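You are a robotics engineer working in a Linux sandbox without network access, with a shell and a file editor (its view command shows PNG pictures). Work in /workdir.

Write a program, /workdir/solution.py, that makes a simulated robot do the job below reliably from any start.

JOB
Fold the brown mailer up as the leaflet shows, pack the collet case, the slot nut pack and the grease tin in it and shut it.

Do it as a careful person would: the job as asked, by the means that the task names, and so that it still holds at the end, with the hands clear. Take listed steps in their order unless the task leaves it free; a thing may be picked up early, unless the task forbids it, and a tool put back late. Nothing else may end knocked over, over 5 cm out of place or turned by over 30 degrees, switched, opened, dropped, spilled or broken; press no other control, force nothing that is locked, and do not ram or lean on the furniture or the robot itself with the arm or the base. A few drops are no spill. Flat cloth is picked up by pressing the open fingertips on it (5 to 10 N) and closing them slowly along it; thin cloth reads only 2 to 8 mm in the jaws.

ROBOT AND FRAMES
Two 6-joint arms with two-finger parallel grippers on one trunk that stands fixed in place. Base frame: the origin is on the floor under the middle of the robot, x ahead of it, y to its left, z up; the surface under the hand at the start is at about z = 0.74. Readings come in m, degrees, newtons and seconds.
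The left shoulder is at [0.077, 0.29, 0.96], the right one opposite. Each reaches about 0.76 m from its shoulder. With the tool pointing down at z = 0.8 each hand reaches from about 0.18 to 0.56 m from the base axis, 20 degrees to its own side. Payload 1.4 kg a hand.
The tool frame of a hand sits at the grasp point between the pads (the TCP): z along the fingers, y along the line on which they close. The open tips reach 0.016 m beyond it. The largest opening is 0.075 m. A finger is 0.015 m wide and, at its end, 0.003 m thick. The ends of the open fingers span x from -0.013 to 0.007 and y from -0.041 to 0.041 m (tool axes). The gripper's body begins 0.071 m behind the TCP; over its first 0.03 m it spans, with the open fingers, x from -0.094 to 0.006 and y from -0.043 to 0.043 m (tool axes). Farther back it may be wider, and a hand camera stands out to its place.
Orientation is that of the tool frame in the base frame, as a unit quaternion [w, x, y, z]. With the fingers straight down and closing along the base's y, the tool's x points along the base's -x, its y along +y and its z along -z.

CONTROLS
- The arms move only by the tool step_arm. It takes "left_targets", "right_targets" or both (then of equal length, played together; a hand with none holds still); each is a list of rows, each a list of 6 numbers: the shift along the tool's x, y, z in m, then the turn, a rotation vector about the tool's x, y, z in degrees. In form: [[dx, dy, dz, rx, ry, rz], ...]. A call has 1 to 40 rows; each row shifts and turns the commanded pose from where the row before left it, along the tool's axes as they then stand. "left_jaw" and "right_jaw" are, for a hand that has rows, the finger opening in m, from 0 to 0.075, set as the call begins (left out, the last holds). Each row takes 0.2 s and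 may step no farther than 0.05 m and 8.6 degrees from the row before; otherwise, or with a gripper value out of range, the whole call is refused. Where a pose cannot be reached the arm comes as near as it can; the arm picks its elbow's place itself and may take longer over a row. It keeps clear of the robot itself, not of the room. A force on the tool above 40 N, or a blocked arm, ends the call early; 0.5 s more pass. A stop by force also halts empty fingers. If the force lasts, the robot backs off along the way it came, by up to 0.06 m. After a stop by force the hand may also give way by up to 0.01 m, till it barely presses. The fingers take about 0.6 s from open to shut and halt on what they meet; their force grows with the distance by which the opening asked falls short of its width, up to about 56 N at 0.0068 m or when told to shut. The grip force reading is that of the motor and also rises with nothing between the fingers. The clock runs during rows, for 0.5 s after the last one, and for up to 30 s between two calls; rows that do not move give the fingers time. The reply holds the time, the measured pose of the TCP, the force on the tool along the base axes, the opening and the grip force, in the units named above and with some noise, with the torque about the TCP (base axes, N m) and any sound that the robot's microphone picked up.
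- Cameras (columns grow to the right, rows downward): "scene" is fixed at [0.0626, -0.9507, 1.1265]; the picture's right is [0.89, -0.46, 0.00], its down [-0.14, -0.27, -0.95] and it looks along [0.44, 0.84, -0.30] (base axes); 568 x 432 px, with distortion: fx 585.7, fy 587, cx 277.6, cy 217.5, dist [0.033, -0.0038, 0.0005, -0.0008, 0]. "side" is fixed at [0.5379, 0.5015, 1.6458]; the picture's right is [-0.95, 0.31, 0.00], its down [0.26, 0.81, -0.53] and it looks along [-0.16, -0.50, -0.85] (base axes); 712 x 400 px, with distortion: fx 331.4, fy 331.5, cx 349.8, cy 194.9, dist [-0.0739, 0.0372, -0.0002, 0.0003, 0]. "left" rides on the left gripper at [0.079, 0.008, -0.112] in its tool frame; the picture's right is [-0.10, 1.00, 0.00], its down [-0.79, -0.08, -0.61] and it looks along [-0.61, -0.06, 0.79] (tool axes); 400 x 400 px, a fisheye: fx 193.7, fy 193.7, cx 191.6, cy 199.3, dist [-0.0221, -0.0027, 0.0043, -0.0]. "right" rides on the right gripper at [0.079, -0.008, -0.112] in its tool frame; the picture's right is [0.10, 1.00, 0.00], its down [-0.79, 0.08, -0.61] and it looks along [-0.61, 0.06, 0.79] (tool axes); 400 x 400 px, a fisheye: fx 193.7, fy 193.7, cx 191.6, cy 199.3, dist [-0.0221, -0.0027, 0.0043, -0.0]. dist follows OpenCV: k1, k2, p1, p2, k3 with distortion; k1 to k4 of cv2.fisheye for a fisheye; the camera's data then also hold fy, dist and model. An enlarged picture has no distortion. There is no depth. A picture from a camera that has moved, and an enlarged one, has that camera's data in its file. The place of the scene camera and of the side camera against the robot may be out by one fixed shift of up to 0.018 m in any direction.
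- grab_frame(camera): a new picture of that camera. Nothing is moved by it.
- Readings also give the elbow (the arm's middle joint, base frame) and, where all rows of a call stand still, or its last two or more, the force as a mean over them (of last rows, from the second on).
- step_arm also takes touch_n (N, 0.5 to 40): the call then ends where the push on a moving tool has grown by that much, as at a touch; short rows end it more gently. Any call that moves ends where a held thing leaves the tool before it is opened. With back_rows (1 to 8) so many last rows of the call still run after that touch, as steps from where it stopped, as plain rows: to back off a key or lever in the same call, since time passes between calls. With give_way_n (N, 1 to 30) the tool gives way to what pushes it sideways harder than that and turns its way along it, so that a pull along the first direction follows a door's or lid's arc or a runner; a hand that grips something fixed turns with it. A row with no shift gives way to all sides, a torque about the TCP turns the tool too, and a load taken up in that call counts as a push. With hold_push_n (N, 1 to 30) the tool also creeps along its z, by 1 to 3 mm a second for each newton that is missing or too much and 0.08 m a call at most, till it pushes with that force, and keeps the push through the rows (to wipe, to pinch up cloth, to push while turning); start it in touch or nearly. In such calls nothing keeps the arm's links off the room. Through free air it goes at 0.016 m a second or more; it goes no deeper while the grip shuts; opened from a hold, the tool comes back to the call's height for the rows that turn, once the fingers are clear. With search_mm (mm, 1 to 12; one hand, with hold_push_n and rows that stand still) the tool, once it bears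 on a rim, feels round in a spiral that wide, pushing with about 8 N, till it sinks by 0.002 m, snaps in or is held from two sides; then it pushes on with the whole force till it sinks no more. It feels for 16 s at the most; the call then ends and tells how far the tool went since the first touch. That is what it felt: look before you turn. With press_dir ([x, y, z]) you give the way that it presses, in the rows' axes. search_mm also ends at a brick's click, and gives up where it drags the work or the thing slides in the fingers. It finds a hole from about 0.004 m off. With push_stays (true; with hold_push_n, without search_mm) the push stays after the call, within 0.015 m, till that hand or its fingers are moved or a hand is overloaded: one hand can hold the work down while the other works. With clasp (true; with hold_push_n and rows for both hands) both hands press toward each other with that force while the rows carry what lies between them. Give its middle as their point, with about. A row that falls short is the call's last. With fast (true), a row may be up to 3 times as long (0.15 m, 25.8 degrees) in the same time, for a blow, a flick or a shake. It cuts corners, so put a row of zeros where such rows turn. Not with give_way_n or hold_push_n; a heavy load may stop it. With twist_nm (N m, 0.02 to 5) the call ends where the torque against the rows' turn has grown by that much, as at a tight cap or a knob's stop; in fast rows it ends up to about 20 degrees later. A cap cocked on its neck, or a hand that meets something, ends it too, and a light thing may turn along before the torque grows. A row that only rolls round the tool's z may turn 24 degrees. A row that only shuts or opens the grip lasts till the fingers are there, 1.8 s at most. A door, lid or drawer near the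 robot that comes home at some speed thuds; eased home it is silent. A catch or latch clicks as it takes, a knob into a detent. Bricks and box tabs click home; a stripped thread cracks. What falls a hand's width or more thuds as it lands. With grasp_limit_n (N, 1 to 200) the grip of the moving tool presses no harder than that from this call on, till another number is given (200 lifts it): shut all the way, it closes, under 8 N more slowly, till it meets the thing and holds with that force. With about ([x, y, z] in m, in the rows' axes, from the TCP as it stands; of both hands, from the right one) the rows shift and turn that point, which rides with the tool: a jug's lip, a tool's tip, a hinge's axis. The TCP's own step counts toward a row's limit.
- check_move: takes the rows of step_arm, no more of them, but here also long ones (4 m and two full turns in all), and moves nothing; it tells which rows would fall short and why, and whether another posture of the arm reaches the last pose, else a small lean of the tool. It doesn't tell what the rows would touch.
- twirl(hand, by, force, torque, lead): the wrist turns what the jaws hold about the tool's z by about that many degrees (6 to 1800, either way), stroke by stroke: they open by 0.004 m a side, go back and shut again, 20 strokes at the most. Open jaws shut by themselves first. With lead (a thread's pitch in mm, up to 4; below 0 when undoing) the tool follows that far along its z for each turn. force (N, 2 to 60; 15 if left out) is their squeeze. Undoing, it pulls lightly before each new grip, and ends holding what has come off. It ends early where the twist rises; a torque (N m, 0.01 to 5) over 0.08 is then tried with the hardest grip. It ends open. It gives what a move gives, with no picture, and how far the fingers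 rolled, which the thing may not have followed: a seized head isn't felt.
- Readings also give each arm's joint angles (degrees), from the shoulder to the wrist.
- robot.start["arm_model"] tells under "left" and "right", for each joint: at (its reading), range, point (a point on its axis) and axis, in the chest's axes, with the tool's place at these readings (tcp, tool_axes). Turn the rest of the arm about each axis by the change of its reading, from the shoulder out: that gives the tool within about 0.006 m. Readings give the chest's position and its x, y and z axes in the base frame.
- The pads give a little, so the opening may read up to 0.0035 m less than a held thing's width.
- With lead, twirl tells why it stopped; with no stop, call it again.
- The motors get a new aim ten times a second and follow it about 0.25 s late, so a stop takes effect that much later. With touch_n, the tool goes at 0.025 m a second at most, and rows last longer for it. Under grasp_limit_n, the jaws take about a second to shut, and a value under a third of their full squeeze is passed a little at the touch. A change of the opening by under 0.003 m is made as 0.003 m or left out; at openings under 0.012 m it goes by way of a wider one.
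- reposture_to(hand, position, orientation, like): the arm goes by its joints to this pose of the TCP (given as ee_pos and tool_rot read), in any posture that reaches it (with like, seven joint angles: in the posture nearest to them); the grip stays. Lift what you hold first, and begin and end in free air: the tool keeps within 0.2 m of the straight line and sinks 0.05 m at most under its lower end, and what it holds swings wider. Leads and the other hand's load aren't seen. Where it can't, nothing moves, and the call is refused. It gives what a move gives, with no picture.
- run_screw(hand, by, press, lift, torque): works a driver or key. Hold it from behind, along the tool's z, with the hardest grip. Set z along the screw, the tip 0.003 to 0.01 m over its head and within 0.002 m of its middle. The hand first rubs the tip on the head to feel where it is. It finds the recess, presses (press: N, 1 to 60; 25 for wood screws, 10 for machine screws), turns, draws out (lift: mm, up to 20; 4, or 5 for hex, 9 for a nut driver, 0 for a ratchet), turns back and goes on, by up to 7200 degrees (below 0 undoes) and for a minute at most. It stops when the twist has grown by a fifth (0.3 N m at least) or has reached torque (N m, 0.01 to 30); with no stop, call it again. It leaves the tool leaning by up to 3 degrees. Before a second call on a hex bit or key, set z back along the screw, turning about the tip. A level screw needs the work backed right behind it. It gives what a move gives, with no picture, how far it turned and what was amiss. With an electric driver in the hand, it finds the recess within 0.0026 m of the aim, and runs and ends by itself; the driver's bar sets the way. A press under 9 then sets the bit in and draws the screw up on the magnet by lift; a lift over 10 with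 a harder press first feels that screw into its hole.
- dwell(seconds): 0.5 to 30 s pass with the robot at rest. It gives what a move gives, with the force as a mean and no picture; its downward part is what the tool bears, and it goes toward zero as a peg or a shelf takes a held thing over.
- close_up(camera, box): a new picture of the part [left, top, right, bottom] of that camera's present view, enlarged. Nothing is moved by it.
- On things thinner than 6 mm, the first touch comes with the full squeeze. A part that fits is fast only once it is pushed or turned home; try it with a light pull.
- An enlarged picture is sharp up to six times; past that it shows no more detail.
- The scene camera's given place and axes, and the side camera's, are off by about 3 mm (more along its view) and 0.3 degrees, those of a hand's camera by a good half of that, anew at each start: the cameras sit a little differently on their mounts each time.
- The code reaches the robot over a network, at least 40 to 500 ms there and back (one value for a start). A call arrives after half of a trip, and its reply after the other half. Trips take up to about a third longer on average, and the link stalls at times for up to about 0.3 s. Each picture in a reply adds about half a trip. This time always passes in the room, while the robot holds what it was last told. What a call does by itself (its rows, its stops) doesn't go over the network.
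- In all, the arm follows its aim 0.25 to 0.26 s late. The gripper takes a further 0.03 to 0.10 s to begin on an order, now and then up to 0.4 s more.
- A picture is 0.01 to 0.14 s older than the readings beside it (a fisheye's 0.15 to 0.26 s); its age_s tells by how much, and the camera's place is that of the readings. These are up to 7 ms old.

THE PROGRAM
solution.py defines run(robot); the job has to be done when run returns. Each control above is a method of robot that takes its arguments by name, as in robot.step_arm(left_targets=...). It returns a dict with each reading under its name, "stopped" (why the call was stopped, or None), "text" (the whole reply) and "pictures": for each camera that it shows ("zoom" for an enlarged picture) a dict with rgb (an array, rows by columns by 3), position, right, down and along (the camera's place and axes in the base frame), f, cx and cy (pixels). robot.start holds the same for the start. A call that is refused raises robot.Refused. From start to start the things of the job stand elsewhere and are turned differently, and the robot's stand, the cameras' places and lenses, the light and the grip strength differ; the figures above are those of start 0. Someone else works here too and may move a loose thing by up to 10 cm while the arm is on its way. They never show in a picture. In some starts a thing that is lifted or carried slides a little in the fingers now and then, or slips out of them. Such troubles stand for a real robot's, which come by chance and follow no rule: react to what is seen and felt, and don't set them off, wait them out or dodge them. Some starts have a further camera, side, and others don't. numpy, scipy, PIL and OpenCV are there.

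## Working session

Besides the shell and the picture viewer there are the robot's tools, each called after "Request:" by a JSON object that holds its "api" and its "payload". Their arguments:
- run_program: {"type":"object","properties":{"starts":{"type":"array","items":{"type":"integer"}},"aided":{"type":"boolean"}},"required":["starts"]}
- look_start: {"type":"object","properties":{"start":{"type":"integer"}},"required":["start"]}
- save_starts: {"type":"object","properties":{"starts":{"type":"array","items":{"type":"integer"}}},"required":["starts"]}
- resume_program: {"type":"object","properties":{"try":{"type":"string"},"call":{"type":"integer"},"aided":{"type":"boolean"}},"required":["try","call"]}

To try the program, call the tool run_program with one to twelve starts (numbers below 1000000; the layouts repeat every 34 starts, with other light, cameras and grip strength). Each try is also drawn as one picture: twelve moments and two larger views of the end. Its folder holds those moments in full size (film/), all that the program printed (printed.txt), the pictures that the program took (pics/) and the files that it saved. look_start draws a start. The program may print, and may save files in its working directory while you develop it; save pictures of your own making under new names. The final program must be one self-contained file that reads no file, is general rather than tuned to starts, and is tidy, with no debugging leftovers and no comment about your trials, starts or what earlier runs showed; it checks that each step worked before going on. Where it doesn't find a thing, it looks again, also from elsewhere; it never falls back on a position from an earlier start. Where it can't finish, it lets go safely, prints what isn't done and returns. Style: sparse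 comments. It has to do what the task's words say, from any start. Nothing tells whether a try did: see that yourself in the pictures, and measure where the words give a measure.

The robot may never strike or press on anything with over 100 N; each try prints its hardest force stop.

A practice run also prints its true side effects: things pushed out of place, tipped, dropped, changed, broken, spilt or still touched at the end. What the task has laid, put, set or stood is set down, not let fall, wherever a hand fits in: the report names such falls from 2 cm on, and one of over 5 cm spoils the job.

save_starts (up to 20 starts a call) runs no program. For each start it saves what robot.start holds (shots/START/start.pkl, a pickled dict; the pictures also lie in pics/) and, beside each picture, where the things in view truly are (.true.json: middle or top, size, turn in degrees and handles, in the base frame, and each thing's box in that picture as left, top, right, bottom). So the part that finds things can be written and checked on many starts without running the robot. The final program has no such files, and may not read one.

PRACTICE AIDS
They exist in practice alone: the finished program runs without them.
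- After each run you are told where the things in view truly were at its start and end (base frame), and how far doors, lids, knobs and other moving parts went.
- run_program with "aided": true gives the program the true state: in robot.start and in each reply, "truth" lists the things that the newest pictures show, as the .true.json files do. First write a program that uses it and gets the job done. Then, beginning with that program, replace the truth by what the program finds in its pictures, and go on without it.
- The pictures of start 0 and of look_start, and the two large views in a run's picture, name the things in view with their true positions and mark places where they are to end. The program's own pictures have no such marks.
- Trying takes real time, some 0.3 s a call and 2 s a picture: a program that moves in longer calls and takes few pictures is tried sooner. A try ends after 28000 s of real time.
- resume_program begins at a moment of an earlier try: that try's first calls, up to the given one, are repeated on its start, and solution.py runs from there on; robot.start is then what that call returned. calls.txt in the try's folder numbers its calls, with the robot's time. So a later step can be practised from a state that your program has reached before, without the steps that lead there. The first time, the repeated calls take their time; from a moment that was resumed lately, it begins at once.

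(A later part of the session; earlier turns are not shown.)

Request:
{"api": "run_program", "payload": {"starts": [212,226,211,229,208,232,205,206,209,210,235,227], "aided": true}}

```text
start 212: the program ran to its end; ended at 1103 s after 525 calls; force stops 2, the hardest at 40 N; side effects: none; picture: runs/139_start212/film.png
truly, at the start (base frame, m): brown mailer middle [0.318, 0.165, 0.741], turned 171.0 degrees; collet case middle [0.482, 0.022, 0.75], turned -100.0 degrees; brown mailer inside top [0.318, 0.161, 0.743], turned 171.0 degrees; slot nut pack middle [0.362, -0.258, 0.751], turned 118.0 degrees; grease tin middle [0.405, 0.39, 0.749], turned -63.0 degrees; brown mailer lid middle [0.294, 0.007, 0.741], turned to -0.0 degrees (shut 90.0, open 0.0); brown mailer tuck flap middle [0.282, -0.067, 0.741], turned to -0.0 degrees (shut 90.0, open 0.0); brown mailer right lid wing middle [0.194, 0.022, 0.741], turned to 0.0 degrees (shut 90.0, open 0.0); brown mailer back wall middle [0.306, 0.085, 0.741], turned to -0.0 degrees (shut 90.0, open 0.0); brown mailer left lid wing middle [0.394, -0.009, 0.741], turned to 0.0 degrees (shut 90.0, open 0.0); brown mailer front wall middle [0.33, 0.244, 0.741], turned to 0.0 degrees (shut 90.0, open 0.0); brown mailer right back ear middle [0.194, 0.104, 0.741], turned to 0.0 degrees (shut 90.0, open 0.0); brown mailer right front ear middle [0.218, 0.261, 0.741], turned to -0.0 degrees (shut 90.0, open 0.0); brown mailer left back ear middle [0.418, 0.069, 0.741], turned to 0.0 degrees (shut 90.0, open 0.0); brown mailer right outer wall middle [0.2, 0.183, 0.741], turned to -0.0 degrees (shut 90.0, open 0.0); brown mailer left front ear middle [0.442, 0.226, 0.741], turned to -0.0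 degrees (shut 90.0, open 0.0)
truly, at the end (base frame, m): brown mailer middle [0.387, 0.042, 0.742], turned -73.0 degrees; collet case middle [0.257, -0.348, 0.75], turned -109.0 degrees; brown mailer inside top [0.391, 0.043, 0.743], turned -73.0 degrees; slot nut pack middle [0.362, -0.258, 0.751], turned 118.0 degrees; grease tin middle [0.473, 0.453, 0.749], turned -63.0 degrees; brown mailer left lid wing middle [0.424, 0.159, 0.847], turned to 4.4 degrees (shut 90.0, open 0.0); brown mailer right lid wing middle [0.485, -0.034, 0.847], turned to 0.9 degrees (shut 90.0, open 0.0); brown mailer right front ear middle [0.365, -0.083, 0.766], turned to -0.8 degrees (shut 90.0, open 0.0); brown mailer right inner wall middle [0.44, -0.129, 0.742], turned to -0.0 degrees (shut 90.0, open 0.0); brown mailer tuck flap middle [0.466, 0.067, 0.92], turned to 0.2 degrees (shut 90.0, open 0.0); brown mailer right wall top middle [0.431, -0.101, 0.742], turned to -0.1 degrees (shut 90.0, open 0.0); brown mailer right back ear middle [0.476, -0.049, 0.766], turned to -1.1 degrees (shut 90.0, open 0.0); brown mailer right outer wall middle [0.422, -0.073, 0.742], turned to 0.0 degrees (shut 90.0, open 0.0); brown mailer left back ear middle [0.393, 0.143, 0.77], turned to 78.8 degrees (shut 90.0, open 0.0); brown mailer lid middle [0.455, 0.063, 0.846], turned to 0.6 degrees (shut 90.0, open 0.0); leaflet middle [0.486, -0.363, 0.874], turned -109.0 degrees
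truly, parts that move: brown mailer lid turns from 90 (shut) to 0 (open) degrees: -0 at the start, -0.7 to 9.3 on the way, 0.6 at the end; brown mailer tuck flap turns from 90 (shut) to 0 (open) degrees: -0 at the start, -0 to 0.3 on the way, 0.2 at the end; brown mailer right lid wing turns from 90 (shut) to 0 (open) degrees: 0 at the start, -0.2 to 1.1 on the way, 0.9 at the end; brown mailer back wall turns from 90 (shut) to 0 (open) degrees: -0 at the start, -0.1 to 91 on the way, 80.2 at the end; brown mailer left lid wing turns from 90 (shut) to 0 (open) degrees: 0 at the start, -5.8 to 33.3 on the way, 4.4 at the end; brown mailer front wall turns from 90 (shut) to 0 (open) degrees: 0 at the start, 0 to 139.5 on the way, 83.2 at the end; brown mailer right back ear turns from 90 (shut) to 0 (open) degrees: 0 at the start, -1.3 to 1.4 on the way, -1.1 at the end; brown mailer right front ear turns from 90 (shut) to 0 (open) degrees: -0 at the start, -10 to 0.1 on the way, -0.8 at the end
[523] seen [390.5  39.8 -73.1] err [ 3.5 -2.2 -0.2] feR=-1/78
FAILED Trouble('the ears do not stay folded in') [('fold_ears', 1696)]
[523]  | 387,42 y-73.0 t0

start 226: the program ran to its end; ended at 1342 s after 630 calls; force stops 0; side effects: none; picture: runs/139_start226/film.png
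truly, at the start (base frame, m): brown mailer middle [0.352, 0.064, 0.741], turned -93.0 degrees; collet case middle [0.297, -0.332, 0.75], turned 36.0 degrees; brown mailer inside top [0.356, 0.064, 0.743], turned -93.0 degrees; slot nut pack middle [0.28, -0.158, 0.751], turned -6.0 degrees; grease tin middle [0.47, 0.343, 0.749], turned 100.0 degrees; brown mailer right inner wall middle [0.344, -0.115, 0.741], turned to 0.0 degrees (shut 90.0, open 0.0); brown mailer right wall top middle [0.345, -0.085, 0.741], turned to 0.0 degrees (shut 90.0, open 0.0); brown mailer right outer wall middle [0.347, -0.056, 0.741], turned to -0.0 degrees (shut 90.0, open 0.0); brown mailer right back ear middle [0.426, -0.053, 0.741], turned to 0.0 degrees (shut 90.0, open 0.0); leaflet middle [0.52, -0.313, 0.873], turned -111.0 degrees; brown mailer right front ear middle [0.268, -0.046, 0.741], turned to -0.0 degrees (shut 90.0, open 0.0); brown mailer left front ear middle [0.278, 0.181, 0.741], turned to -0.0 degrees (shut 90.0, open 0.0); brown mailer right lid wing middle [0.508, -0.044, 0.741], turned to 0.0 degrees (shut 90.0, open 0.0); brown mailer left outer wall middle [0.357, 0.184, 0.741], turned to -0.0 degrees (shut 90.0, open 0.0); brown mailer left wall top middle [0.359, 0.214, 0.741], turned to 0.0 degrees (shut 90.0, open 0.0); brown mailer front wall middle [0.272, 0.068, 0.741], turned to 0.0 degrees (shut 90.0, open 0.0)
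truly, at the end (base frame, m): brown mailer middle [0.39, 0.025, 0.741], turned -92.0 degrees; collet case middle [0.389, -0.026, 0.753], turned -2.0 degrees; brown mailer inside top [0.394, 0.025, 0.743], turned -92.0 degrees; slot nut pack middle [0.393, 0.083, 0.754], turned -12.0 degrees; grease tin middle [0.382, 0.03, 0.752], turned 100.0 degrees; leaflet middle [0.52, -0.313, 0.873], turned -111.0 degrees; brown mailer right lid wing middle [0.388, -0.074, 0.81], turned to 21.8 degrees (shut 90.0, open 0.0); brown mailer right inner wall middle [0.385, -0.115, 0.774], turned to 68.6 degrees (shut 90.0, open 0.0); brown mailer left wall top middle [0.392, 0.116, 0.795], turned to 78.7 degrees (shut 90.0, open 0.0); brown mailer left lid wing middle [0.388, 0.108, 0.799], turned to 88.0 degrees (shut 90.0, open 0.0); brown mailer right wall top middle [0.385, -0.123, 0.748], turned to 39.8 degrees (shut 90.0, open 0.0); brown mailer right back ear middle [0.417, -0.073, 0.766], turned to 72.1 degrees (shut 90.0, open 0.0); brown mailer left back ear middle [0.422, 0.115, 0.766], turned to 89.5 degrees (shut 90.0, open 0.0); brown mailer left outer wall middle [0.392, 0.119, 0.768], turned to 89.6 degrees (shut 90.0, open 0.0); brown mailer left inner wall middle [0.392, 0.112, 0.77], turned to 100.4 degrees (shut 90.0, open 0.0); brown mailer right outer wall middle [0.386, -0.094, 0.744], turned to 4.5 degrees (shut 90.0, open 0.0)
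truly, parts that move: brown mailer right inner wall turns from 90 (shut) to 0 (open) degrees: 0 at the start, -0.2 to 120 on the way, 68.6 at the end; brown mailer right wall top turns from 90 (shut) to 0 (open) degrees: 0 at the start, -0.2 to 79.8 on the way, 39.8 at the end; brown mailer right outer wall turns from 90 (shut) to 0 (open) degrees: -0 at the start, -0.1 to 90.5 on the way, 4.5 at the end; brown mailer right back ear turns from 90 (shut) to 0 (open) degrees: 0 at the start, -1.3 to 133.8 on the way, 72.1 at the end; brown mailer right front ear turns from 90 (shut) to 0 (open) degrees: -0 at the start, -10.3 to 143.4 on the way, 79.8 at the end; brown mailer left front ear turns from 90 (shut) to 0 (open) degrees: -0 at the start, -5.6 to 146.5 on the way, 89.5 at the end; brown mailer right lid wing turns from 90 (shut) to 0 (open) degrees: 0 at the start, 0 to 91.4 on the way, 21.8 at the end; brown mailer left outer wall turns from 90 (shut) to 0 (open) degrees: -0 at the start, -0.6 to 90.7 on the way, 89.6 at the end
[630] seen [387.2  32.3 -91.4] err [-2.8  7.3  0.3] beR=72/89 wingR=22/90 outerR=4/96 topR=40/81 innerR=69/99
FAILED Trouble('shutting the lid failed') [('shut', 1903), ('attempt', 961)]
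[630]  | 390,25 y-91.7 t0 outerR=4 topR=40 innerR=69

start 211: the program ran to its end; ended at 1094 s after 499 calls; force stops 0; side effects: none; picture: runs/139_start211/film.png
truly, at the start (base frame, m): brown mailer middle [0.259, 0.145, 0.741], turned -93.0 degrees; collet case middle [0.298, -0.142, 0.75], turned 0.0 degrees; brown mailer inside top [0.263, 0.145, 0.743], turned -93.0 degrees; slot nut pack middle [0.473, -0.068, 0.751], turned -118.0 degrees; grease tin middle [0.419, 0.348, 0.749], turned -87.0 degrees; brown mailer right inner wall middle [0.25, -0.034, 0.741], turned to 0.0 degrees (shut 90.0, open 0.0); brown mailer right wall top middle [0.251, -0.004, 0.741], turned to 0.0 degrees (shut 90.0, open 0.0); brown mailer left back ear middle [0.344, 0.254, 0.741], turned to 0.0 degrees (shut 90.0, open 0.0); brown mailer right outer wall middle [0.253, 0.025, 0.741], turned to -0.0 degrees (shut 90.0, open 0.0); brown mailer right back ear middle [0.332, 0.028, 0.741], turned to 0.0 degrees (shut 90.0, open 0.0); brown mailer left lid wing middle [0.425, 0.238, 0.741], turned to 0.0 degrees (shut 90.0, open 0.0); brown mailer left outer wall middle [0.265, 0.265, 0.741], turned to -0.0 degrees (shut 90.0, open 0.0); brown mailer left wall top middle [0.267, 0.295, 0.741], turned to 0.0 degrees (shut 90.0, open 0.0); brown mailer left inner wall middle [0.268, 0.324, 0.741], turned to 0.0 degrees (shut 90.0, open 0.0); brown mailer right front ear middle [0.174, 0.036, 0.741], turned to -0.0 degrees (shut 90.0, open 0.0); brown mailer back wall middle [0.34, 0.141, 0.741], turned to -0.0 degrees (shut 90.0, open 0.0)
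truly, at the end (base frame, m): brown mailer middle [0.404, 0.023, 0.741], turned -92.0 degrees; collet case middle [0.394, -0.028, 0.753], turned 178.0 degrees; brown mailer inside top [0.408, 0.023, 0.743], turned -92.0 degrees; slot nut pack middle [0.399, 0.077, 0.754], turned 173.0 degrees; grease tin middle [0.392, 0.027, 0.752], turned -89.0 degrees; brown mailer left wall top middle [0.408, 0.113, 0.795], turned to 83.5 degrees (shut 90.0, open 0.0); brown mailer left front ear middle [0.377, 0.114, 0.767], turned to 89.5 degrees (shut 90.0, open 0.0); leaflet middle [0.546, -0.435, 0.873], turned -90.0 degrees; brown mailer left outer wall middle [0.408, 0.117, 0.768], turned to 89.5 degrees (shut 90.0, open 0.0); brown mailer left inner wall middle [0.408, 0.109, 0.769], turned to 95.7 degrees (shut 90.0, open 0.0); brown mailer left lid wing middle [0.408, 0.105, 0.773], turned to 88.8 degrees (shut 90.0, open 0.0); brown mailer left back ear middle [0.438, 0.112, 0.766], turned to 89.5 degrees (shut 90.0, open 0.0); brown mailer right wall top middle [0.4, -0.067, 0.795], turned to 74.5 degrees (shut 90.0, open 0.0); brown mailer right front ear middle [0.369, -0.066, 0.767], turned to 89.5 degrees (shut 90.0, open 0.0); brown mailer right outer wall middle [0.4, -0.07, 0.768], turned to 89.7 degrees (shut 90.0, open 0.0); brown mailer right inner wall middle [0.4, -0.063, 0.77], turned to 104.5 degrees (shut 90.0, open 0.0)
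truly, parts that move: brown mailer right inner wall turns from 90 (shut) to 0 (open) degrees: 0 at the start, -0.2 to 111 on the way, 104.5 at the end; brown mailer right wall top turns from 90 (shut) to 0 (open) degrees: 0 at the start, -0.1 to 80 on the way, 74.5 at the end; brown mailer left back ear turns from 90 (shut) to 0 (open) degrees: 0 at the start, -4.6 to 139.8 on the way, 89.5 at the end; brown mailer right outer wall turns from 90 (shut) to 0 (open) degrees: -0 at the start, -0.2 to 90.5 on the way, 89.7 at the end; brown mailer right back ear turns from 90 (shut) to 0 (open) degrees: 0 at the start, -4.6 to 137.6 on the way, 89.5 at the end; brown mailer left lid wing turns from 90 (shut) to 0 (open) degrees: 0 at the start, -4.4 to 92.3 on the way, 88.8 at the end; brown mailer left outer wall turns from 90 (shut) to 0 (open) degrees: -0 at the start, -0.5 to 90.7 on the way, 89.5 at the end; brown mailer left wall top turns from 90 (shut) to 0 (open) degrees: 0 at the start, -0.5 to 98.7 on the way, 83.5 at the end
[491] off | 404,23 y-92.4 t0 
[494] seen [393.1  34.7 -90.4] err [-10.9  11.7   2. ] lid=91/84 topL=84/79 innerL=96/100 topR=74/79 innerR=104/100
== saved z at call 494 t=1086

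start 229: the program ran to its end; ended at 870 s after 427 calls; force stops 0; side effects: none; picture: runs/139_start229/film.png
truly, at the start (base frame, m): brown mailer middle [0.367, -0.035, 0.741], turned -25.0 degrees; collet case middle [0.222, -0.348, 0.75], turned -17.0 degrees; brown mailer inside top [0.369, -0.031, 0.743], turned -25.0 degrees; slot nut pack middle [0.253, -0.206, 0.751], turned -170.0 degrees; grease tin middle [0.238, 0.28, 0.749], turned -63.0 degrees; brown mailer left outer wall middle [0.259, 0.017, 0.741], turned to -0.0 degrees (shut 90.0, open 0.0); brown mailer left wall top middle [0.232, 0.029, 0.741], turned to 0.0 degrees (shut 90.0, open 0.0); brown mailer left back ear middle [0.299, 0.085, 0.741], turned to 0.0 degrees (shut 90.0, open 0.0); brown mailer left inner wall middle [0.206, 0.042, 0.741], turned to 0.0 degrees (shut 90.0, open 0.0); leaflet middle [0.46, -0.486, 0.873], turned -103.0 degrees; brown mailer left front ear middle [0.231, -0.058, 0.741], turned to -0.0 degrees (shut 90.0, open 0.0); brown mailer left lid wing middle [0.345, 0.154, 0.741], turned to 0.0 degrees (shut 90.0, open 0.0); brown mailer back wall middle [0.402, 0.038, 0.741], turned to -0.0 degrees (shut 90.0, open 0.0); brown mailer right front ear middle [0.436, -0.155, 0.741], turned to -0.0 degrees (shut 90.0, open 0.0); brown mailer front wall middle [0.333, -0.107, 0.741], turned to 0.0 degrees (shut 90.0, open 0.0); brown mailer lid middle [0.436, 0.109, 0.741], turned to -0.0 degrees (shut 90.0, open 0.0)
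truly, at the end (base frame, m): brown mailer middle [0.395, 0.031, 0.741], turned -90.0 degrees; collet case middle [0.192, -0.351, 0.75], turned 71.0 degrees; brown mailer inside top [0.399, 0.031, 0.743], turned -90.0 degrees; slot nut pack middle [0.253, -0.206, 0.751], turned -170.0 degrees; grease tin middle [0.238, 0.28, 0.749], turned -63.0 degrees; brown mailer right lid wing middle [0.449, -0.07, 0.848], turned to 0.9 degrees (shut 90.0, open 0.0); brown mailer left lid wing middle [0.449, 0.132, 0.848], turned to 3.5 degrees (shut 90.0, open 0.0); brown mailer left wall top middle [0.395, 0.122, 0.795], turned to 79.3 degrees (shut 90.0, open 0.0); brown mailer right wall top middle [0.394, -0.059, 0.795], turned to 76.8 degrees (shut 90.0, open 0.0); brown mailer tuck flap middle [0.451, 0.031, 0.922], turned to 0.1 degrees (shut 90.0, open 0.0); brown mailer left outer wall middle [0.395, 0.125, 0.768], turned to 89.6 degrees (shut 90.0, open 0.0); brown mailer left front ear middle [0.364, 0.122, 0.767], turned to 89.5 degrees (shut 90.0, open 0.0); brown mailer left inner wall middle [0.395, 0.118, 0.77], turned to 99.8 degrees (shut 90.0, open 0.0); brown mailer right back ear middle [0.425, -0.059, 0.767], turned to 89.5 degrees (shut 90.0, open 0.0); brown mailer right outer wall middle [0.394, -0.062, 0.768], turned to 89.6 degrees (shut 90.0, open 0.0); brown mailer left back ear middle [0.426, 0.121, 0.767], turned to 89.5 degrees (shut 90.0, open 0.0)
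truly, parts that move: brown mailer left outer wall turns from 90 (shut) to 0 (open) degrees: -0 at the start, -0.4 to 90.7 on the way, 89.6 at the end; brown mailer left wall top turns from 90 (shut) to 0 (open) degrees: 0 at the start, -0.4 to 94 on the way, 79.3 at the end; brown mailer left back ear turns from 90 (shut) to 0 (open) degrees: 0 at the start, -3.9 to 132.1 on the way, 89.5 at the end; brown mailer left inner wall turns from 90 (shut) to 0 (open) degrees: 0 at the start, -0.4 to 108.7 on the way, 99.8 at the end; brown mailer left front ear turns from 90 (shut) to 0 (open) degrees: -0 at the start, -5.5 to 146.8 on the way, 89.5 at the end; brown mailer left lid wing turns from 90 (shut) to 0 (open) degrees: 0 at the start, -7.2 to 41.4 on the way, 3.5 at the end; brown mailer back wall turns from 90 (shut) to 0 (open) degrees: -0 at the start, -0 to 89.6 on the way, 89.1 at the end; brown mailer right front ear turns from 90 (shut) to 0 (open) degrees: -0 at the start, -10.3 to 142.7 on the way, 89.5 at the end
[427] seen [392.8  34.8 -90. ] err [-2.2  3.8  0.3] lid=1/4 topL=79/76
FAILED Trouble('the collet case is not in the mailer') [('pack', 1764)]
[427]  | 395,31 y-90.3 t0

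start 208: the program ran to its end; ended at 1398 s after 646 calls; force stops 1, the hardest at 40 N; side effects: none; picture: runs/139_start208/film.png
truly, at the start (base frame, m): brown mailer middle [0.405, 0.03, 0.741], turned 28.0 degrees; collet case middle [0.373, -0.226, 0.75], turned 2.0 degrees; brown mailer inside top [0.403, 0.033, 0.743], turned 28.0 degrees; slot nut pack middle [0.225, -0.219, 0.751], turned 157.0 degrees; grease tin middle [0.266, 0.38, 0.749], turned -174.0 degrees; brown mailer lid middle [0.33, 0.171, 0.741], turned to -0.0 degrees (shut 90.0, open 0.0); brown mailer right lid wing middle [0.418, 0.219, 0.741], turned to 0.0 degrees (shut 90.0, open 0.0); brown mailer back wall middle [0.367, 0.101, 0.741], turned to -0.0 degrees (shut 90.0, open 0.0); brown mailer tuck flap middle [0.294, 0.237, 0.741], turned to -0.0 degrees (shut 90.0, open 0.0); brown mailer right back ear middle [0.467, 0.153, 0.741], turned to 0.0 degrees (shut 90.0, open 0.0); brown mailer left lid wing middle [0.24, 0.124, 0.741], turned to 0.0 degrees (shut 90.0, open 0.0); brown mailer left inner wall middle [0.246, -0.054, 0.741], turned to 0.0 degrees (shut 90.0, open 0.0); brown mailer left back ear middle [0.267, 0.046, 0.741], turned to 0.0 degrees (shut 90.0, open 0.0); brown mailer left wall top middle [0.272, -0.041, 0.741], turned to 0.0 degrees (shut 90.0, open 0.0); brown mailer left outer wall middle [0.299, -0.027, 0.741], turned to -0.0 degrees (shut 90.0, open 0.0); brown mailer left front ear middle [0.342, -0.093, 0.741], turned to -0.0 degrees (shut 90.0, open 0.0)
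truly, at the end (base frame, m): brown mailer middle [0.407, 0.044, 0.741], turned -91.0 degrees; collet case middle [0.402, -0.008, 0.753], turned 179.0 degrees; brown mailer inside top [0.411, 0.044, 0.743], turned -91.0 degrees; slot nut pack middle [0.403, 0.098, 0.754], turned 171.0 degrees; grease tin middle [0.395, 0.046, 0.752], turned 86.0 degrees; brown mailer left wall top middle [0.409, 0.134, 0.795], turned to 81.7 degrees (shut 90.0, open 0.0); leaflet middle [0.505, -0.482, 0.873], turned -90.0 degrees; brown mailer left front ear middle [0.378, 0.135, 0.767], turned to 89.5 degrees (shut 90.0, open 0.0); brown mailer left outer wall middle [0.409, 0.138, 0.768], turned to 89.5 degrees (shut 90.0, open 0.0); brown mailer left inner wall middle [0.409, 0.131, 0.769], turned to 97.5 degrees (shut 90.0, open 0.0); brown mailer left lid wing middle [0.409, 0.127, 0.773], turned to 88.8 degrees (shut 90.0, open 0.0); brown mailer left back ear middle [0.439, 0.134, 0.766], turned to 89.5 degrees (shut 90.0, open 0.0); brown mailer lid middle [0.408, 0.044, 0.792], turned to 91.1 degrees (shut 90.0, open 0.0); brown mailer front wall middle [0.353, 0.045, 0.768], turned to 89.1 degrees (shut 90.0, open 0.0); brown mailer tuck flap middle [0.356, 0.045, 0.767], turned to 88.4 degrees (shut 90.0, open 0.0); brown mailer right wall top middle [0.406, -0.046, 0.796], turned to 73.3 degrees (shut 90.0, open 0.0)
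truly, parts that move: brown mailer lid turns from 90 (shut) to 0 (open) degrees: -0 at the start, -1.5 to 91.1 on the way, 91.1 at the end; brown mailer right lid wing turns from 90 (shut) to 0 (open) degrees: 0 at the start, 0 to 90.2 on the way, 88.8 at the end; brown mailer back wall turns from 90 (shut) to 0 (open) degrees: -0 at the start, -0.1 to 91.5 on the way, 91.4 at the end; brown mailer tuck flap turns from 90 (shut) to 0 (open) degrees: -0 at the start, -0.2 to 120 on the way, 88.4 at the end; brown mailer right back ear turns from 90 (shut) to 0 (open) degrees: 0 at the start, -1.1 to 134.6 on the way, 89.5 at the end; brown mailer left lid wing turns from 90 (shut) to 0 (open) degrees: 0 at the start, -5.3 to 91 on the way, 88.8 at the end; brown mailer left inner wall turns from 90 (shut) to 0 (open) degrees: 0 at the start, -0.5 to 105.5 on the way, 97.5 at the end; brown mailer left back ear turns from 90 (shut) to 0 (open) degrees: 0 at the start, -4.3 to 138.9 on the way, 89.5 at the end
[638] off | 407,44 y-91.2 t0 
[641] seen [394.3  48.4 -90.1] err [-12.7   4.4   0.8] lid=91/84 topL=82/79 topR=73/79 innerR=106/100
== saved z at call 641 t=1390

start 232: the program ran to its end; ended at 1181 s after 564 calls; force stops 0; side effects: none; picture: runs/139_start232/film.png
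truly, at the start (base frame, m): brown mailer middle [0.368, 0.209, 0.741], turned 56.0 degrees; collet case middle [0.41, -0.128, 0.75], turned 136.0 degrees; brown mailer inside top [0.364, 0.211, 0.743], turned 56.0 degrees; slot nut pack middle [0.299, -0.048, 0.751], turned 150.0 degrees; grease tin middle [0.238, 0.478, 0.749], turned 173.0 degrees; brown mailer lid middle [0.236, 0.299, 0.741], turned to -0.0 degrees (shut 90.0, open 0.0); brown mailer left inner wall middle [0.266, 0.061, 0.741], turned to 0.0 degrees (shut 90.0, open 0.0); brown mailer right lid wing middle [0.293, 0.383, 0.741], turned to 0.0 degrees (shut 90.0, open 0.0); brown mailer left wall top middle [0.283, 0.085, 0.741], turned to 0.0 degrees (shut 90.0, open 0.0); brown mailer back wall middle [0.301, 0.254, 0.741], turned to -0.0 degrees (shut 90.0, open 0.0); brown mailer tuck flap middle [0.174, 0.341, 0.741], turned to -0.0 degrees (shut 90.0, open 0.0); brown mailer right back ear middle [0.367, 0.347, 0.741], turned to 0.0 degrees (shut 90.0, open 0.0); brown mailer left outer wall middle [0.3, 0.11, 0.741], turned to -0.0 degrees (shut 90.0, open 0.0); brown mailer left front ear middle [0.369, 0.07, 0.741], turned to -0.0 degrees (shut 90.0, open 0.0); brown mailer left lid wing middle [0.178, 0.216, 0.741], turned to 0.0 degrees (shut 90.0, open 0.0); brown mailer left back ear middle [0.238, 0.16, 0.741], turned to 0.0 degrees (shut 90.0, open 0.0)
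truly, at the end (base frame, m): brown mailer middle [0.398, 0.034, 0.741], turned -91.0 degrees; collet case middle [0.394, -0.017, 0.753], turned 179.0 degrees; slot nut pack middle [0.398, 0.094, 0.754], turned 175.0 degrees; grease tin middle [0.383, 0.037, 0.752], turned 126.0 degrees; brown mailer left wall top middle [0.4, 0.124, 0.795], turned to 82.2 degrees (shut 90.0, open 0.0); leaflet middle [0.566, -0.358, 0.873], turned -89.0 degrees; brown mailer left front ear middle [0.369, 0.124, 0.767], turned to 89.5 degrees (shut 90.0, open 0.0); brown mailer left outer wall middle [0.4, 0.127, 0.768], turned to 89.5 degrees (shut 90.0, open 0.0); brown mailer left inner wall middle [0.4, 0.12, 0.769], turned to 97.0 degrees (shut 90.0, open 0.0); brown mailer left lid wing middle [0.4, 0.116, 0.773], turned to 88.8 degrees (shut 90.0, open 0.0); brown mailer left back ear middle [0.43, 0.124, 0.766], turned to 89.5 degrees (shut 90.0, open 0.0); brown mailer right wall top middle [0.397, -0.056, 0.796], turned to 73.3 degrees (shut 90.0, open 0.0); brown mailer right outer wall middle [0.397, -0.06, 0.768], turned to 89.7 degrees (shut 90.0, open 0.0); brown mailer right inner wall middle [0.397, -0.053, 0.77], turned to 105.6 degrees (shut 90.0, open 0.0); brown mailer right lid wing middle [0.397, -0.049, 0.773], turned to 88.8 degrees (shut 90.0, open 0.0); brown mailer lid middle [0.399, 0.034, 0.792], turned to 91.2 degrees (shut 90.0, open 0.0)
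truly, parts that move: brown mailer lid turns from 90 (shut) to 0 (open) degrees: -0 at the start, -0.6 to 91.2 on the way, 91.2 at the end; brown mailer left inner wall turns from 90 (shut) to 0 (open) degrees: 0 at the start, -0.2 to 109.1 on the way, 97 at the end; brown mailer right lid wing turns from 90 (shut) to 0 (open) degrees: 0 at the start, -0.1 to 90.1 on the way, 88.8 at the end; brown mailer left wall top turns from 90 (shut) to 0 (open) degrees: 0 at the start, -0.2 to 98.8 on the way, 82.2 at the end; brown mailer back wall turns from 90 (shut) to 0 (open) degrees: -0 at the start, -0 to 91.5 on the way, 91.4 at the end; brown mailer tuck flap turns from 90 (shut) to 0 (open) degrees: -0 at the start, -0 to 125.3 on the way, 88.4 at the end; brown mailer right back ear turns from 90 (shut) to 0 (open) degrees: 0 at the start, -1.1 to 136.7 on the way, 89.5 at the end; brown mailer left outer wall turns from 90 (shut) to 0 (open) degrees: -0 at the start, -1.1 to 90.5 on the way, 89.5 at the end
[556] off | 398,34 y-91.2 t0 
[559] seen [395.5  34.1 -91.3] err [-2.5  0.1 -0.4] lid=91/83 topR=73/81 innerR=106/99
== saved z at call 559 t=1174

start 205: the program ran to its end; ended at 1014 s after 550 calls; force stops 1, the hardest at 52 N; side effects: none; picture: runs/139_start205/film.png
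truly, at the start (base frame, m): brown mailer middle [0.347, -0.02, 0.741], turned -66.0 degrees; collet case middle [0.295, -0.468, 0.75], turned 141.0 degrees; brown mailer inside top [0.351, -0.019, 0.743], turned -66.0 degrees; slot nut pack middle [0.256, -0.348, 0.751], turned 100.0 degrees; grease tin middle [0.246, 0.261, 0.749], turned -39.0 degrees; brown mailer left front ear middle [0.229, 0.051, 0.741], turned to -0.0 degrees (shut 90.0, open 0.0); brown mailer front wall middle [0.274, -0.053, 0.741], turned to 0.0 degrees (shut 90.0, open 0.0); brown mailer left outer wall middle [0.298, 0.089, 0.741], turned to -0.0 degrees (shut 90.0, open 0.0); brown mailer left wall top middle [0.286, 0.117, 0.741], turned to 0.0 degrees (shut 90.0, open 0.0); brown mailer left inner wall middle [0.274, 0.143, 0.741], turned to 0.0 degrees (shut 90.0, open 0.0); brown mailer left back ear middle [0.373, 0.115, 0.741], turned to 0.0 degrees (shut 90.0, open 0.0); brown mailer back wall middle [0.421, 0.012, 0.741], turned to -0.0 degrees (shut 90.0, open 0.0); brown mailer right front ear middle [0.321, -0.156, 0.741], turned to -0.0 degrees (shut 90.0, open 0.0); brown mailer right outer wall middle [0.396, -0.13, 0.741], turned to -0.0 degrees (shut 90.0, open 0.0); brown mailer right wall top middle [0.408, -0.157, 0.741], turned to 0.0 degrees (shut 90.0, open 0.0); brown mailer left lid wing middle [0.453, 0.137, 0.741], turned to 0.0 degrees (shut 90.0, open 0.0)
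truly, at the end (base frame, m): brown mailer middle [0.355, -0.17, 0.741], turned -78.0 degrees; collet case middle [0.228, -0.46, 0.75], turned 143.0 degrees; brown mailer inside top [0.359, -0.17, 0.743], turned -78.0 degrees; slot nut pack middle [0.256, -0.348, 0.751], turned 100.0 degrees; grease tin middle [0.266, 0.367, 0.749], turned -48.0 degrees; brown mailer right lid wing middle [0.429, -0.258, 0.848], turned to 0.9 degrees (shut 90.0, open 0.0); brown mailer tuck flap middle [0.408, -0.159, 0.922], turned to 0.2 degrees (shut 90.0, open 0.0); brown mailer right inner wall middle [0.377, -0.274, 0.798], turned to 67.0 degrees (shut 90.0, open 0.0); brown mailer lid middle [0.408, -0.159, 0.847], turned to 0.7 degrees (shut 90.0, open 0.0); brown mailer right wall top middle [0.381, -0.297, 0.784], turned to 42.1 degrees (shut 90.0, open 0.0); brown mailer right front ear middle [0.343, -0.267, 0.767], turned to 85.2 degrees (shut 90.0, open 0.0); brown mailer right back ear middle [0.404, -0.254, 0.767], turned to 85.3 degrees (shut 90.0, open 0.0); brown mailer right outer wall middle [0.378, -0.28, 0.761], turned to 46.6 degrees (shut 90.0, open 0.0); brown mailer front wall middle [0.302, -0.182, 0.768], turned to 89.2 degrees (shut 90.0, open 0.0); brown mailer back wall middle [0.408, -0.159, 0.768], turned to 89.2 degrees (shut 90.0, open 0.0); brown mailer left lid wing middle [0.386, -0.06, 0.848], turned to 4.2 degrees (shut 90.0, open 0.0)
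truly, parts that move: brown mailer left front ear turns from 90 (shut) to 0 (open) degrees: -0 at the start, -5.8 to 144.2 on the way, 89.5 at the end; brown mailer front wall turns from 90 (shut) to 0 (open) degrees: 0 at the start, 0 to 139.6 on the way, 89.2 at the end; brown mailer left outer wall turns from 90 (shut) to 0 (open) degrees: -0 at the start, -0.5 to 90.7 on the way, 89.6 at the end; brown mailer left wall top turns from 90 (shut) to 0 (open) degrees: 0 at the start, -0.6 to 98.8 on the way, 79.6 at the end; brown mailer left inner wall turns from 90 (shut) to 0 (open) degrees: 0 at the start, -0.4 to 109.9 on the way, 99.5 at the end; brown mailer left back ear turns from 90 (shut) to 0 (open) degrees: 0 at the start, -3.9 to 131.7 on the way, 89.5 at the end; brown mailer back wall turns from 90 (shut) to 0 (open) degrees: -0 at the start, -0 to 89.2 on the way, 89.2 at the end; brown mailer right front ear turns from 90 (shut) to 0 (open) degrees: -0 at the start, -10.1 to 143.4 on the way, 85.2 at the end
[550] seen [ 349.3 -167.1  -78.1] err [-5.7  2.9  0.3] feR=85/90 beR=85/89 outerR=47/95 topR=42/81 innerR=67/99
FAILED Trouble('the collet case is not in the mailer') [('pack', 1764)]
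[550]  | 355,-170 y-78.4 t0

start 206: the program ran to its end; ended at 1300 s after 643 calls; force stops 1, the hardest at 40 N; side effects: none; picture: runs/139_start206/film.png
truly, at the start (base frame, m): brown mailer middle [0.283, -0.072, 0.741], turned -112.0 degrees; collet case middle [0.224, -0.449, 0.75], turned -112.0 degrees; brown mailer inside top [0.287, -0.074, 0.743], turned -112.0 degrees; slot nut pack middle [0.312, -0.319, 0.751], turned -54.0 degrees; grease tin middle [0.291, 0.329, 0.749], turned 121.0 degrees; brown mailer left front ear middle [0.252, 0.063, 0.741], turned to -0.0 degrees (shut 90.0, open 0.0); brown mailer left outer wall middle [0.328, 0.039, 0.741], turned to -0.0 degrees (shut 90.0, open 0.0); brown mailer left wall top middle [0.339, 0.067, 0.741], turned to 0.0 degrees (shut 90.0, open 0.0); brown mailer front wall middle [0.209, -0.042, 0.741], turned to 0.0 degrees (shut 90.0, open 0.0); brown mailer left inner wall middle [0.35, 0.094, 0.741], turned to 0.0 degrees (shut 90.0, open 0.0); brown mailer left back ear middle [0.399, 0.004, 0.741], turned to 0.0 degrees (shut 90.0, open 0.0); brown mailer back wall middle [0.358, -0.102, 0.741], turned to -0.0 degrees (shut 90.0, open 0.0); brown mailer right back ear middle [0.315, -0.207, 0.741], turned to 0.0 degrees (shut 90.0, open 0.0); brown mailer right inner wall middle [0.217, -0.238, 0.741], turned to 0.0 degrees (shut 90.0, open 0.0); brown mailer right wall top middle [0.227, -0.211, 0.741], turned to 0.0 degrees (shut 90.0, open 0.0); brown mailer right outer wall middle [0.239, -0.184, 0.741], turned to -0.0 degrees (shut 90.0, open 0.0)
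truly, at the end (base frame, m): brown mailer middle [0.36, 0.061, 0.741], turned -101.0 degrees; collet case middle [0.351, 0.01, 0.753], turned 175.0 degrees; brown mailer inside top [0.364, 0.06, 0.743], turned -101.0 degrees; slot nut pack middle [0.367, 0.116, 0.754], turned -15.0 degrees; grease tin middle [0.353, 0.064, 0.752], turned 170.0 degrees; brown mailer left lid wing middle [0.379, 0.142, 0.823], turned to 85.9 degrees (shut 90.0, open 0.0); brown mailer right lid wing middle [0.351, -0.036, 0.828], turned to 41.1 degrees (shut 90.0, open 0.0); brown mailer left wall top middle [0.376, 0.149, 0.795], turned to 80.5 degrees (shut 90.0, open 0.0); brown mailer right inner wall middle [0.332, -0.086, 0.775], turned to 58.2 degrees (shut 90.0, open 0.0); brown mailer left outer wall middle [0.377, 0.153, 0.768], turned to 89.5 degrees (shut 90.0, open 0.0); brown mailer left front ear middle [0.347, 0.155, 0.766], turned to 89.5 degrees (shut 90.0, open 0.0); brown mailer left inner wall middle [0.376, 0.146, 0.77], turned to 98.6 degrees (shut 90.0, open 0.0); brown mailer right back ear middle [0.373, -0.042, 0.766], turned to 67.1 degrees (shut 90.0, open 0.0); brown mailer right wall top middle [0.332, -0.086, 0.747], turned to 33.8 degrees (shut 90.0, open 0.0); brown mailer tuck flap middle [0.326, 0.067, 0.864], turned to 77.7 degrees (shut 90.0, open 0.0); brown mailer left back ear middle [0.406, 0.144, 0.766], turned to 89.5 degrees (shut 90.0, open 0.0)
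truly, parts that move: brown mailer left front ear turns from 90 (shut) to 0 (open) degrees: -0 at the start, -3.8 to 143 on the way, 89.5 at the end; brown mailer left outer wall turns from 90 (shut) to 0 (open) degrees: -0 at the start, -0.6 to 90.8 on the way, 89.5 at the end; brown mailer left wall top turns from 90 (shut) to 0 (open) degrees: 0 at the start, -0.2 to 96.3 on the way, 80.5 at the end; brown mailer front wall turns from 90 (shut) to 0 (open) degrees: 0 at the start, 0 to 139.3 on the way, 90.8 at the end; brown mailer left inner wall turns from 90 (shut) to 0 (open) degrees: 0 at the start, -0.1 to 112.2 on the way, 98.6 at the end; brown mailer left back ear turns from 90 (shut) to 0 (open) degrees: 0 at the start, -3.5 to 134 on the way, 89.5 at the end; brown mailer back wall turns from 90 (shut) to 0 (open) degrees: -0 at the start, -0 to 91.5 on the way, 91.4 at the end; brown mailer right back ear turns from 90 (shut) to 0 (open) degrees: 0 at the start, -1.2 to 131.5 on the way, 67.1 at the end
[643] seen [ 350.8   55.1 -101.7] err [-9.2 -5.9 -1.2] beL=90/85 beR=67/76 wingR=41/86 topR=34/66 innerR=58/74
FAILED Trouble('shutting the lid failed') [('shut', 1903), ('attempt', 961)]
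[643]  | 360,61 y-100.5 t0

start 209: the program ran to its end; ended at 1006 s after 454 calls; force stops 0; side effects: none; picture: runs/139_start209/film.png
truly, at the start (base frame, m): brown mailer middle [0.312, 0.102, 0.741], turned -85.0 degrees; collet case middle [0.511, -0.063, 0.75], turned 64.0 degrees; brown mailer inside top [0.316, 0.103, 0.743], turned -85.0 degrees; slot nut pack middle [0.349, -0.186, 0.751], turned -162.0 degrees; grease tin middle [0.267, 0.401, 0.749], turned 10.0 degrees; brown mailer left wall top middle [0.299, 0.251, 0.741], turned to 0.0 degrees (shut 90.0, open 0.0); brown mailer left inner wall middle [0.297, 0.281, 0.741], turned to 0.0 degrees (shut 90.0, open 0.0); brown mailer right front ear middle [0.243, -0.018, 0.741], turned to -0.0 degrees (shut 90.0, open 0.0); brown mailer right wall top middle [0.325, -0.047, 0.741], turned to 0.0 degrees (shut 90.0, open 0.0); brown mailer left outer wall middle [0.302, 0.222, 0.741], turned to -0.0 degrees (shut 90.0, open 0.0); brown mailer right inner wall middle [0.327, -0.076, 0.741], turned to 0.0 degrees (shut 90.0, open 0.0); brown mailer right outer wall middle [0.322, -0.017, 0.741], turned to -0.0 degrees (shut 90.0, open 0.0); brown mailer left back ear middle [0.381, 0.222, 0.741], turned to 0.0 degrees (shut 90.0, open 0.0); brown mailer left front ear middle [0.223, 0.208, 0.741], turned to -0.0 degrees (shut 90.0, open 0.0); brown mailer right back ear middle [0.4, -0.004, 0.741], turned to 0.0 degrees (shut 90.0, open 0.0); brown mailer front wall middle [0.232, 0.095, 0.741], turned to 0.0 degrees (shut 90.0, open 0.0)
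truly, at the end (base frame, m): brown mailer middle [0.4, 0.032, 0.741], turned -89.0 degrees; collet case middle [0.396, -0.019, 0.753], turned -1.0 degrees; slot nut pack middle [0.391, 0.088, 0.754], turned 173.0 degrees; grease tin middle [0.387, 0.035, 0.752], turned -68.0 degrees; brown mailer left wall top middle [0.398, 0.123, 0.795], turned to 80.8 degrees (shut 90.0, open 0.0); leaflet middle [0.552, -0.366, 0.873], turned -93.0 degrees; brown mailer left front ear middle [0.368, 0.122, 0.767], turned to 89.5 degrees (shut 90.0, open 0.0); brown mailer left outer wall middle [0.398, 0.126, 0.768], turned to 89.5 degrees (shut 90.0, open 0.0); brown mailer left inner wall middle [0.399, 0.119, 0.77], turned to 98.4 degrees (shut 90.0, open 0.0); brown mailer left lid wing middle [0.399, 0.115, 0.773], turned to 88.8 degrees (shut 90.0, open 0.0); brown mailer left back ear middle [0.428, 0.123, 0.766], turned to 89.5 degrees (shut 90.0, open 0.0); brown mailer right wall top middle [0.401, -0.058, 0.795], turned to 74.4 degrees (shut 90.0, open 0.0); brown mailer right front ear middle [0.37, -0.058, 0.767], turned to 89.5 degrees (shut 90.0, open 0.0); brown mailer right outer wall middle [0.401, -0.061, 0.768], turned to 89.7 degrees (shut 90.0, open 0.0); brown mailer lid middle [0.4, 0.032, 0.792], turned to 91.2 degrees (shut 90.0, open 0.0); brown mailer right inner wall middle [0.401, -0.054, 0.77], turned to 104.6 degrees (shut 90.0, open 0.0)
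truly, parts that move: brown mailer left wall top turns from 90 (shut) to 0 (open) degrees: 0 at the start, -0.6 to 98.6 on the way, 80.8 at the end; brown mailer left inner wall turns from 90 (shut) to 0 (open) degrees: 0 at the start, -0.5 to 105.5 on the way, 98.4 at the end; brown mailer right front ear turns from 90 (shut) to 0 (open) degrees: -0 at the start, -9.8 to 144.2 on the way, 89.5 at the end; brown mailer right wall top turns from 90 (shut) to 0 (open) degrees: 0 at the start, -0.7 to 79.6 on the way, 74.4 at the end; brown mailer left outer wall turns from 90 (shut) to 0 (open) degrees: -0 at the start, -0.2 to 90.5 on the way, 89.5 at the end; brown mailer right inner wall turns from 90 (shut) to 0 (open) degrees: 0 at the start, -0.5 to 110.6 on the way, 104.6 at the end; brown mailer right outer wall turns from 90 (shut) to 0 (open) degrees: -0 at the start, -0.1 to 90.5 on the way, 89.7 at the end; brown mailer left back ear turns from 90 (shut) to 0 (open) degrees: 0 at the start, -4.4 to 132.1 on the way, 89.5 at the end
[446] off | 400,32 y-88.8 t0 
[449] seen [395.4  35.3 -88.6] err [-4.6  3.3  0.5] lid=91/83 topR=74/79 innerR=105/100
== saved z at call 449 t=999

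start 210: the program ran to its end; ended at 1026 s after 452 calls; force stops 0; side effects: none; picture: runs/139_start210/film.png
truly, at the start (base frame, m): brown mailer middle [0.261, -0.083, 0.741], turned -70.0 degrees; collet case middle [0.414, -0.29, 0.75], turned -52.0 degrees; brown mailer inside top [0.265, -0.081, 0.743], turned -70.0 degrees; slot nut pack middle [0.319, -0.429, 0.751], turned -125.0 degrees; grease tin middle [0.32, 0.252, 0.749], turned -158.0 degrees; brown mailer left back ear middle [0.296, 0.051, 0.741], turned to 0.0 degrees (shut 90.0, open 0.0); brown mailer left outer wall middle [0.22, 0.03, 0.741], turned to -0.0 degrees (shut 90.0, open 0.0); brown mailer left wall top middle [0.209, 0.058, 0.741], turned to 0.0 degrees (shut 90.0, open 0.0); brown mailer left inner wall middle [0.199, 0.086, 0.741], turned to 0.0 degrees (shut 90.0, open 0.0); brown mailer left lid wing middle [0.377, 0.067, 0.741], turned to 0.0 degrees (shut 90.0, open 0.0); brown mailer back wall middle [0.337, -0.055, 0.741], turned to -0.0 degrees (shut 90.0, open 0.0); brown mailer left front ear middle [0.147, -0.003, 0.741], turned to -0.0 degrees (shut 90.0, open 0.0); brown mailer lid middle [0.411, -0.028, 0.741], turned to -0.0 degrees (shut 90.0, open 0.0); brown mailer front wall middle [0.185, -0.11, 0.741], turned to 0.0 degrees (shut 90.0, open 0.0); leaflet middle [0.526, -0.573, 0.873], turned -87.0 degrees; brown mailer tuck flap middle [0.481, -0.002, 0.741], turned to -0.0 degrees (shut 90.0, open 0.0)
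truly, at the end (base frame, m): brown mailer middle [0.399, 0.023, 0.741], turned -92.0 degrees; collet case middle [0.395, -0.03, 0.753], turned -1.0 degrees; slot nut pack middle [0.398, 0.077, 0.754], turned 169.0 degrees; grease tin middle [0.386, 0.025, 0.752], turned -87.0 degrees; brown mailer left wall top middle [0.403, 0.113, 0.795], turned to 82.8 degrees (shut 90.0, open 0.0); brown mailer left outer wall middle [0.403, 0.117, 0.768], turned to 89.5 degrees (shut 90.0, open 0.0); brown mailer left inner wall middle [0.403, 0.11, 0.769], turned to 96.4 degrees (shut 90.0, open 0.0); brown mailer left lid wing middle [0.403, 0.106, 0.773], turned to 88.8 degrees (shut 90.0, open 0.0); brown mailer left back ear middle [0.433, 0.112, 0.766], turned to 89.5 degrees (shut 90.0, open 0.0); brown mailer right wall top middle [0.396, -0.067, 0.796], turned to 73.9 degrees (shut 90.0, open 0.0); brown mailer right front ear middle [0.365, -0.066, 0.767], turned to 89.5 degrees (shut 90.0, open 0.0); brown mailer right outer wall middle [0.396, -0.07, 0.768], turned to 89.7 degrees (shut 90.0, open 0.0); brown mailer right inner wall middle [0.396, -0.063, 0.77], turned to 105.1 degrees (shut 90.0, open 0.0); leaflet middle [0.526, -0.573, 0.873], turned -87.0 degrees; brown mailer right lid wing middle [0.396, -0.059, 0.773], turned to 88.8 degrees (shut 90.0, open 0.0); brown mailer lid middle [0.4, 0.023, 0.792], turned to 91.2 degrees (shut 90.0, open 0.0)
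truly, parts that move: brown mailer left back ear turns from 90 (shut) to 0 (open) degrees: 0 at the start, -3.9 to 134.3 on the way, 89.5 at the end; brown mailer left outer wall turns from 90 (shut) to 0 (open) degrees: -0 at the start, -0.6 to 90.7 on the way, 89.5 at the end; brown mailer left wall top turns from 90 (shut) to 0 (open) degrees: 0 at the start, -0.1 to 98.6 on the way, 82.8 at the end; brown mailer left inner wall turns from 90 (shut) to 0 (open) degrees: 0 at the start, -0.1 to 108.9 on the way, 96.4 at the end; brown mailer left lid wing turns from 90 (shut) to 0 (open) degrees: 0 at the start, -6.7 to 91.7 on the way, 88.8 at the end; brown mailer back wall turns from 90 (shut) to 0 (open) degrees: -0 at the start, -0 to 91.5 on the way, 91.4 at the end; brown mailer left front ear turns from 90 (shut) to 0 (open) degrees: -0 at the start, -5.6 to 141.9 on the way, 89.5 at the end; brown mailer lid turns from 90 (shut) to 0 (open) degrees: -0 at the start, -1.3 to 91.2 on the way, 91.2 at the end
[444] off | 399,23 y-92.4 t0 
[447] seen [394.5  34.1 -90.8] err [-4.5 11.1  1.3] lid=91/83 topL=83/80 innerL=96/100 topR=74/80 innerR=105/99
== saved z at call 447 t=1018

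start 235: the program ran to its end; ended at 1122 s after 515 calls; force stops 0; side effects: none; picture: runs/139_start235/film.png
truly, at the start (base frame, m): brown mailer middle [0.413, 0.152, 0.741], turned 2.0 degrees; collet case middle [0.283, -0.217, 0.75], turned 105.0 degrees; brown mailer inside top [0.413, 0.156, 0.743], turned 2.0 degrees; slot nut pack middle [0.461, -0.067, 0.751], turned -178.0 degrees; grease tin middle [0.291, 0.496, 0.749], turned -119.0 degrees; brown mailer left back ear middle [0.297, 0.227, 0.741], turned to 0.0 degrees (shut 90.0, open 0.0); brown mailer left lid wing middle [0.306, 0.308, 0.741], turned to 0.0 degrees (shut 90.0, open 0.0); brown mailer back wall middle [0.41, 0.233, 0.741], turned to -0.0 degrees (shut 90.0, open 0.0); brown mailer left outer wall middle [0.293, 0.147, 0.741], turned to -0.0 degrees (shut 90.0, open 0.0); brown mailer left wall top middle [0.264, 0.146, 0.741], turned to 0.0 degrees (shut 90.0, open 0.0); brown mailer lid middle [0.407, 0.311, 0.741], turned to -0.0 degrees (shut 90.0, open 0.0); brown mailer left front ear middle [0.303, 0.068, 0.741], turned to -0.0 degrees (shut 90.0, open 0.0); brown mailer left inner wall middle [0.234, 0.145, 0.741], turned to 0.0 degrees (shut 90.0, open 0.0); brown mailer tuck flap middle [0.404, 0.387, 0.741], turned to -0.0 degrees (shut 90.0, open 0.0); brown mailer front wall middle [0.417, 0.072, 0.741], turned to 0.0 degrees (shut 90.0, open 0.0); brown mailer right back ear middle [0.523, 0.236, 0.741], turned to 0.0 degrees (shut 90.0, open 0.0)
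truly, at the end (base frame, m): brown mailer middle [0.408, 0.032, 0.741], turned -91.0 degrees; collet case middle [0.401, -0.019, 0.753], turned -1.0 degrees; brown mailer inside top [0.412, 0.032, 0.743], turned -91.0 degrees; slot nut pack middle [0.397, 0.077, 0.754], turned 177.0 degrees; grease tin middle [0.396, 0.033, 0.752], turned 158.0 degrees; brown mailer left wall top middle [0.409, 0.122, 0.795], turned to 78.7 degrees (shut 90.0, open 0.0); leaflet middle [0.561, -0.362, 0.873], turned -92.0 degrees; brown mailer left front ear middle [0.378, 0.122, 0.767], turned to 89.5 degrees (shut 90.0, open 0.0); brown mailer left outer wall middle [0.409, 0.125, 0.768], turned to 89.6 degrees (shut 90.0, open 0.0); brown mailer left inner wall middle [0.409, 0.118, 0.77], turned to 100.4 degrees (shut 90.0, open 0.0); brown mailer left lid wing middle [0.409, 0.114, 0.773], turned to 88.8 degrees (shut 90.0, open 0.0); brown mailer left back ear middle [0.439, 0.121, 0.766], turned to 89.5 degrees (shut 90.0, open 0.0); brown mailer right wall top middle [0.406, -0.059, 0.795], turned to 74.1 degrees (shut 90.0, open 0.0); brown mailer right front ear middle [0.375, -0.058, 0.767], turned to 89.5 degrees (shut 90.0, open 0.0); brown mailer right outer wall middle [0.406, -0.062, 0.768], turned to 89.7 degrees (shut 90.0, open 0.0); brown mailer right inner wall middle [0.406, -0.055, 0.77], turned to 104.9 degrees (shut 90.0, open 0.0)
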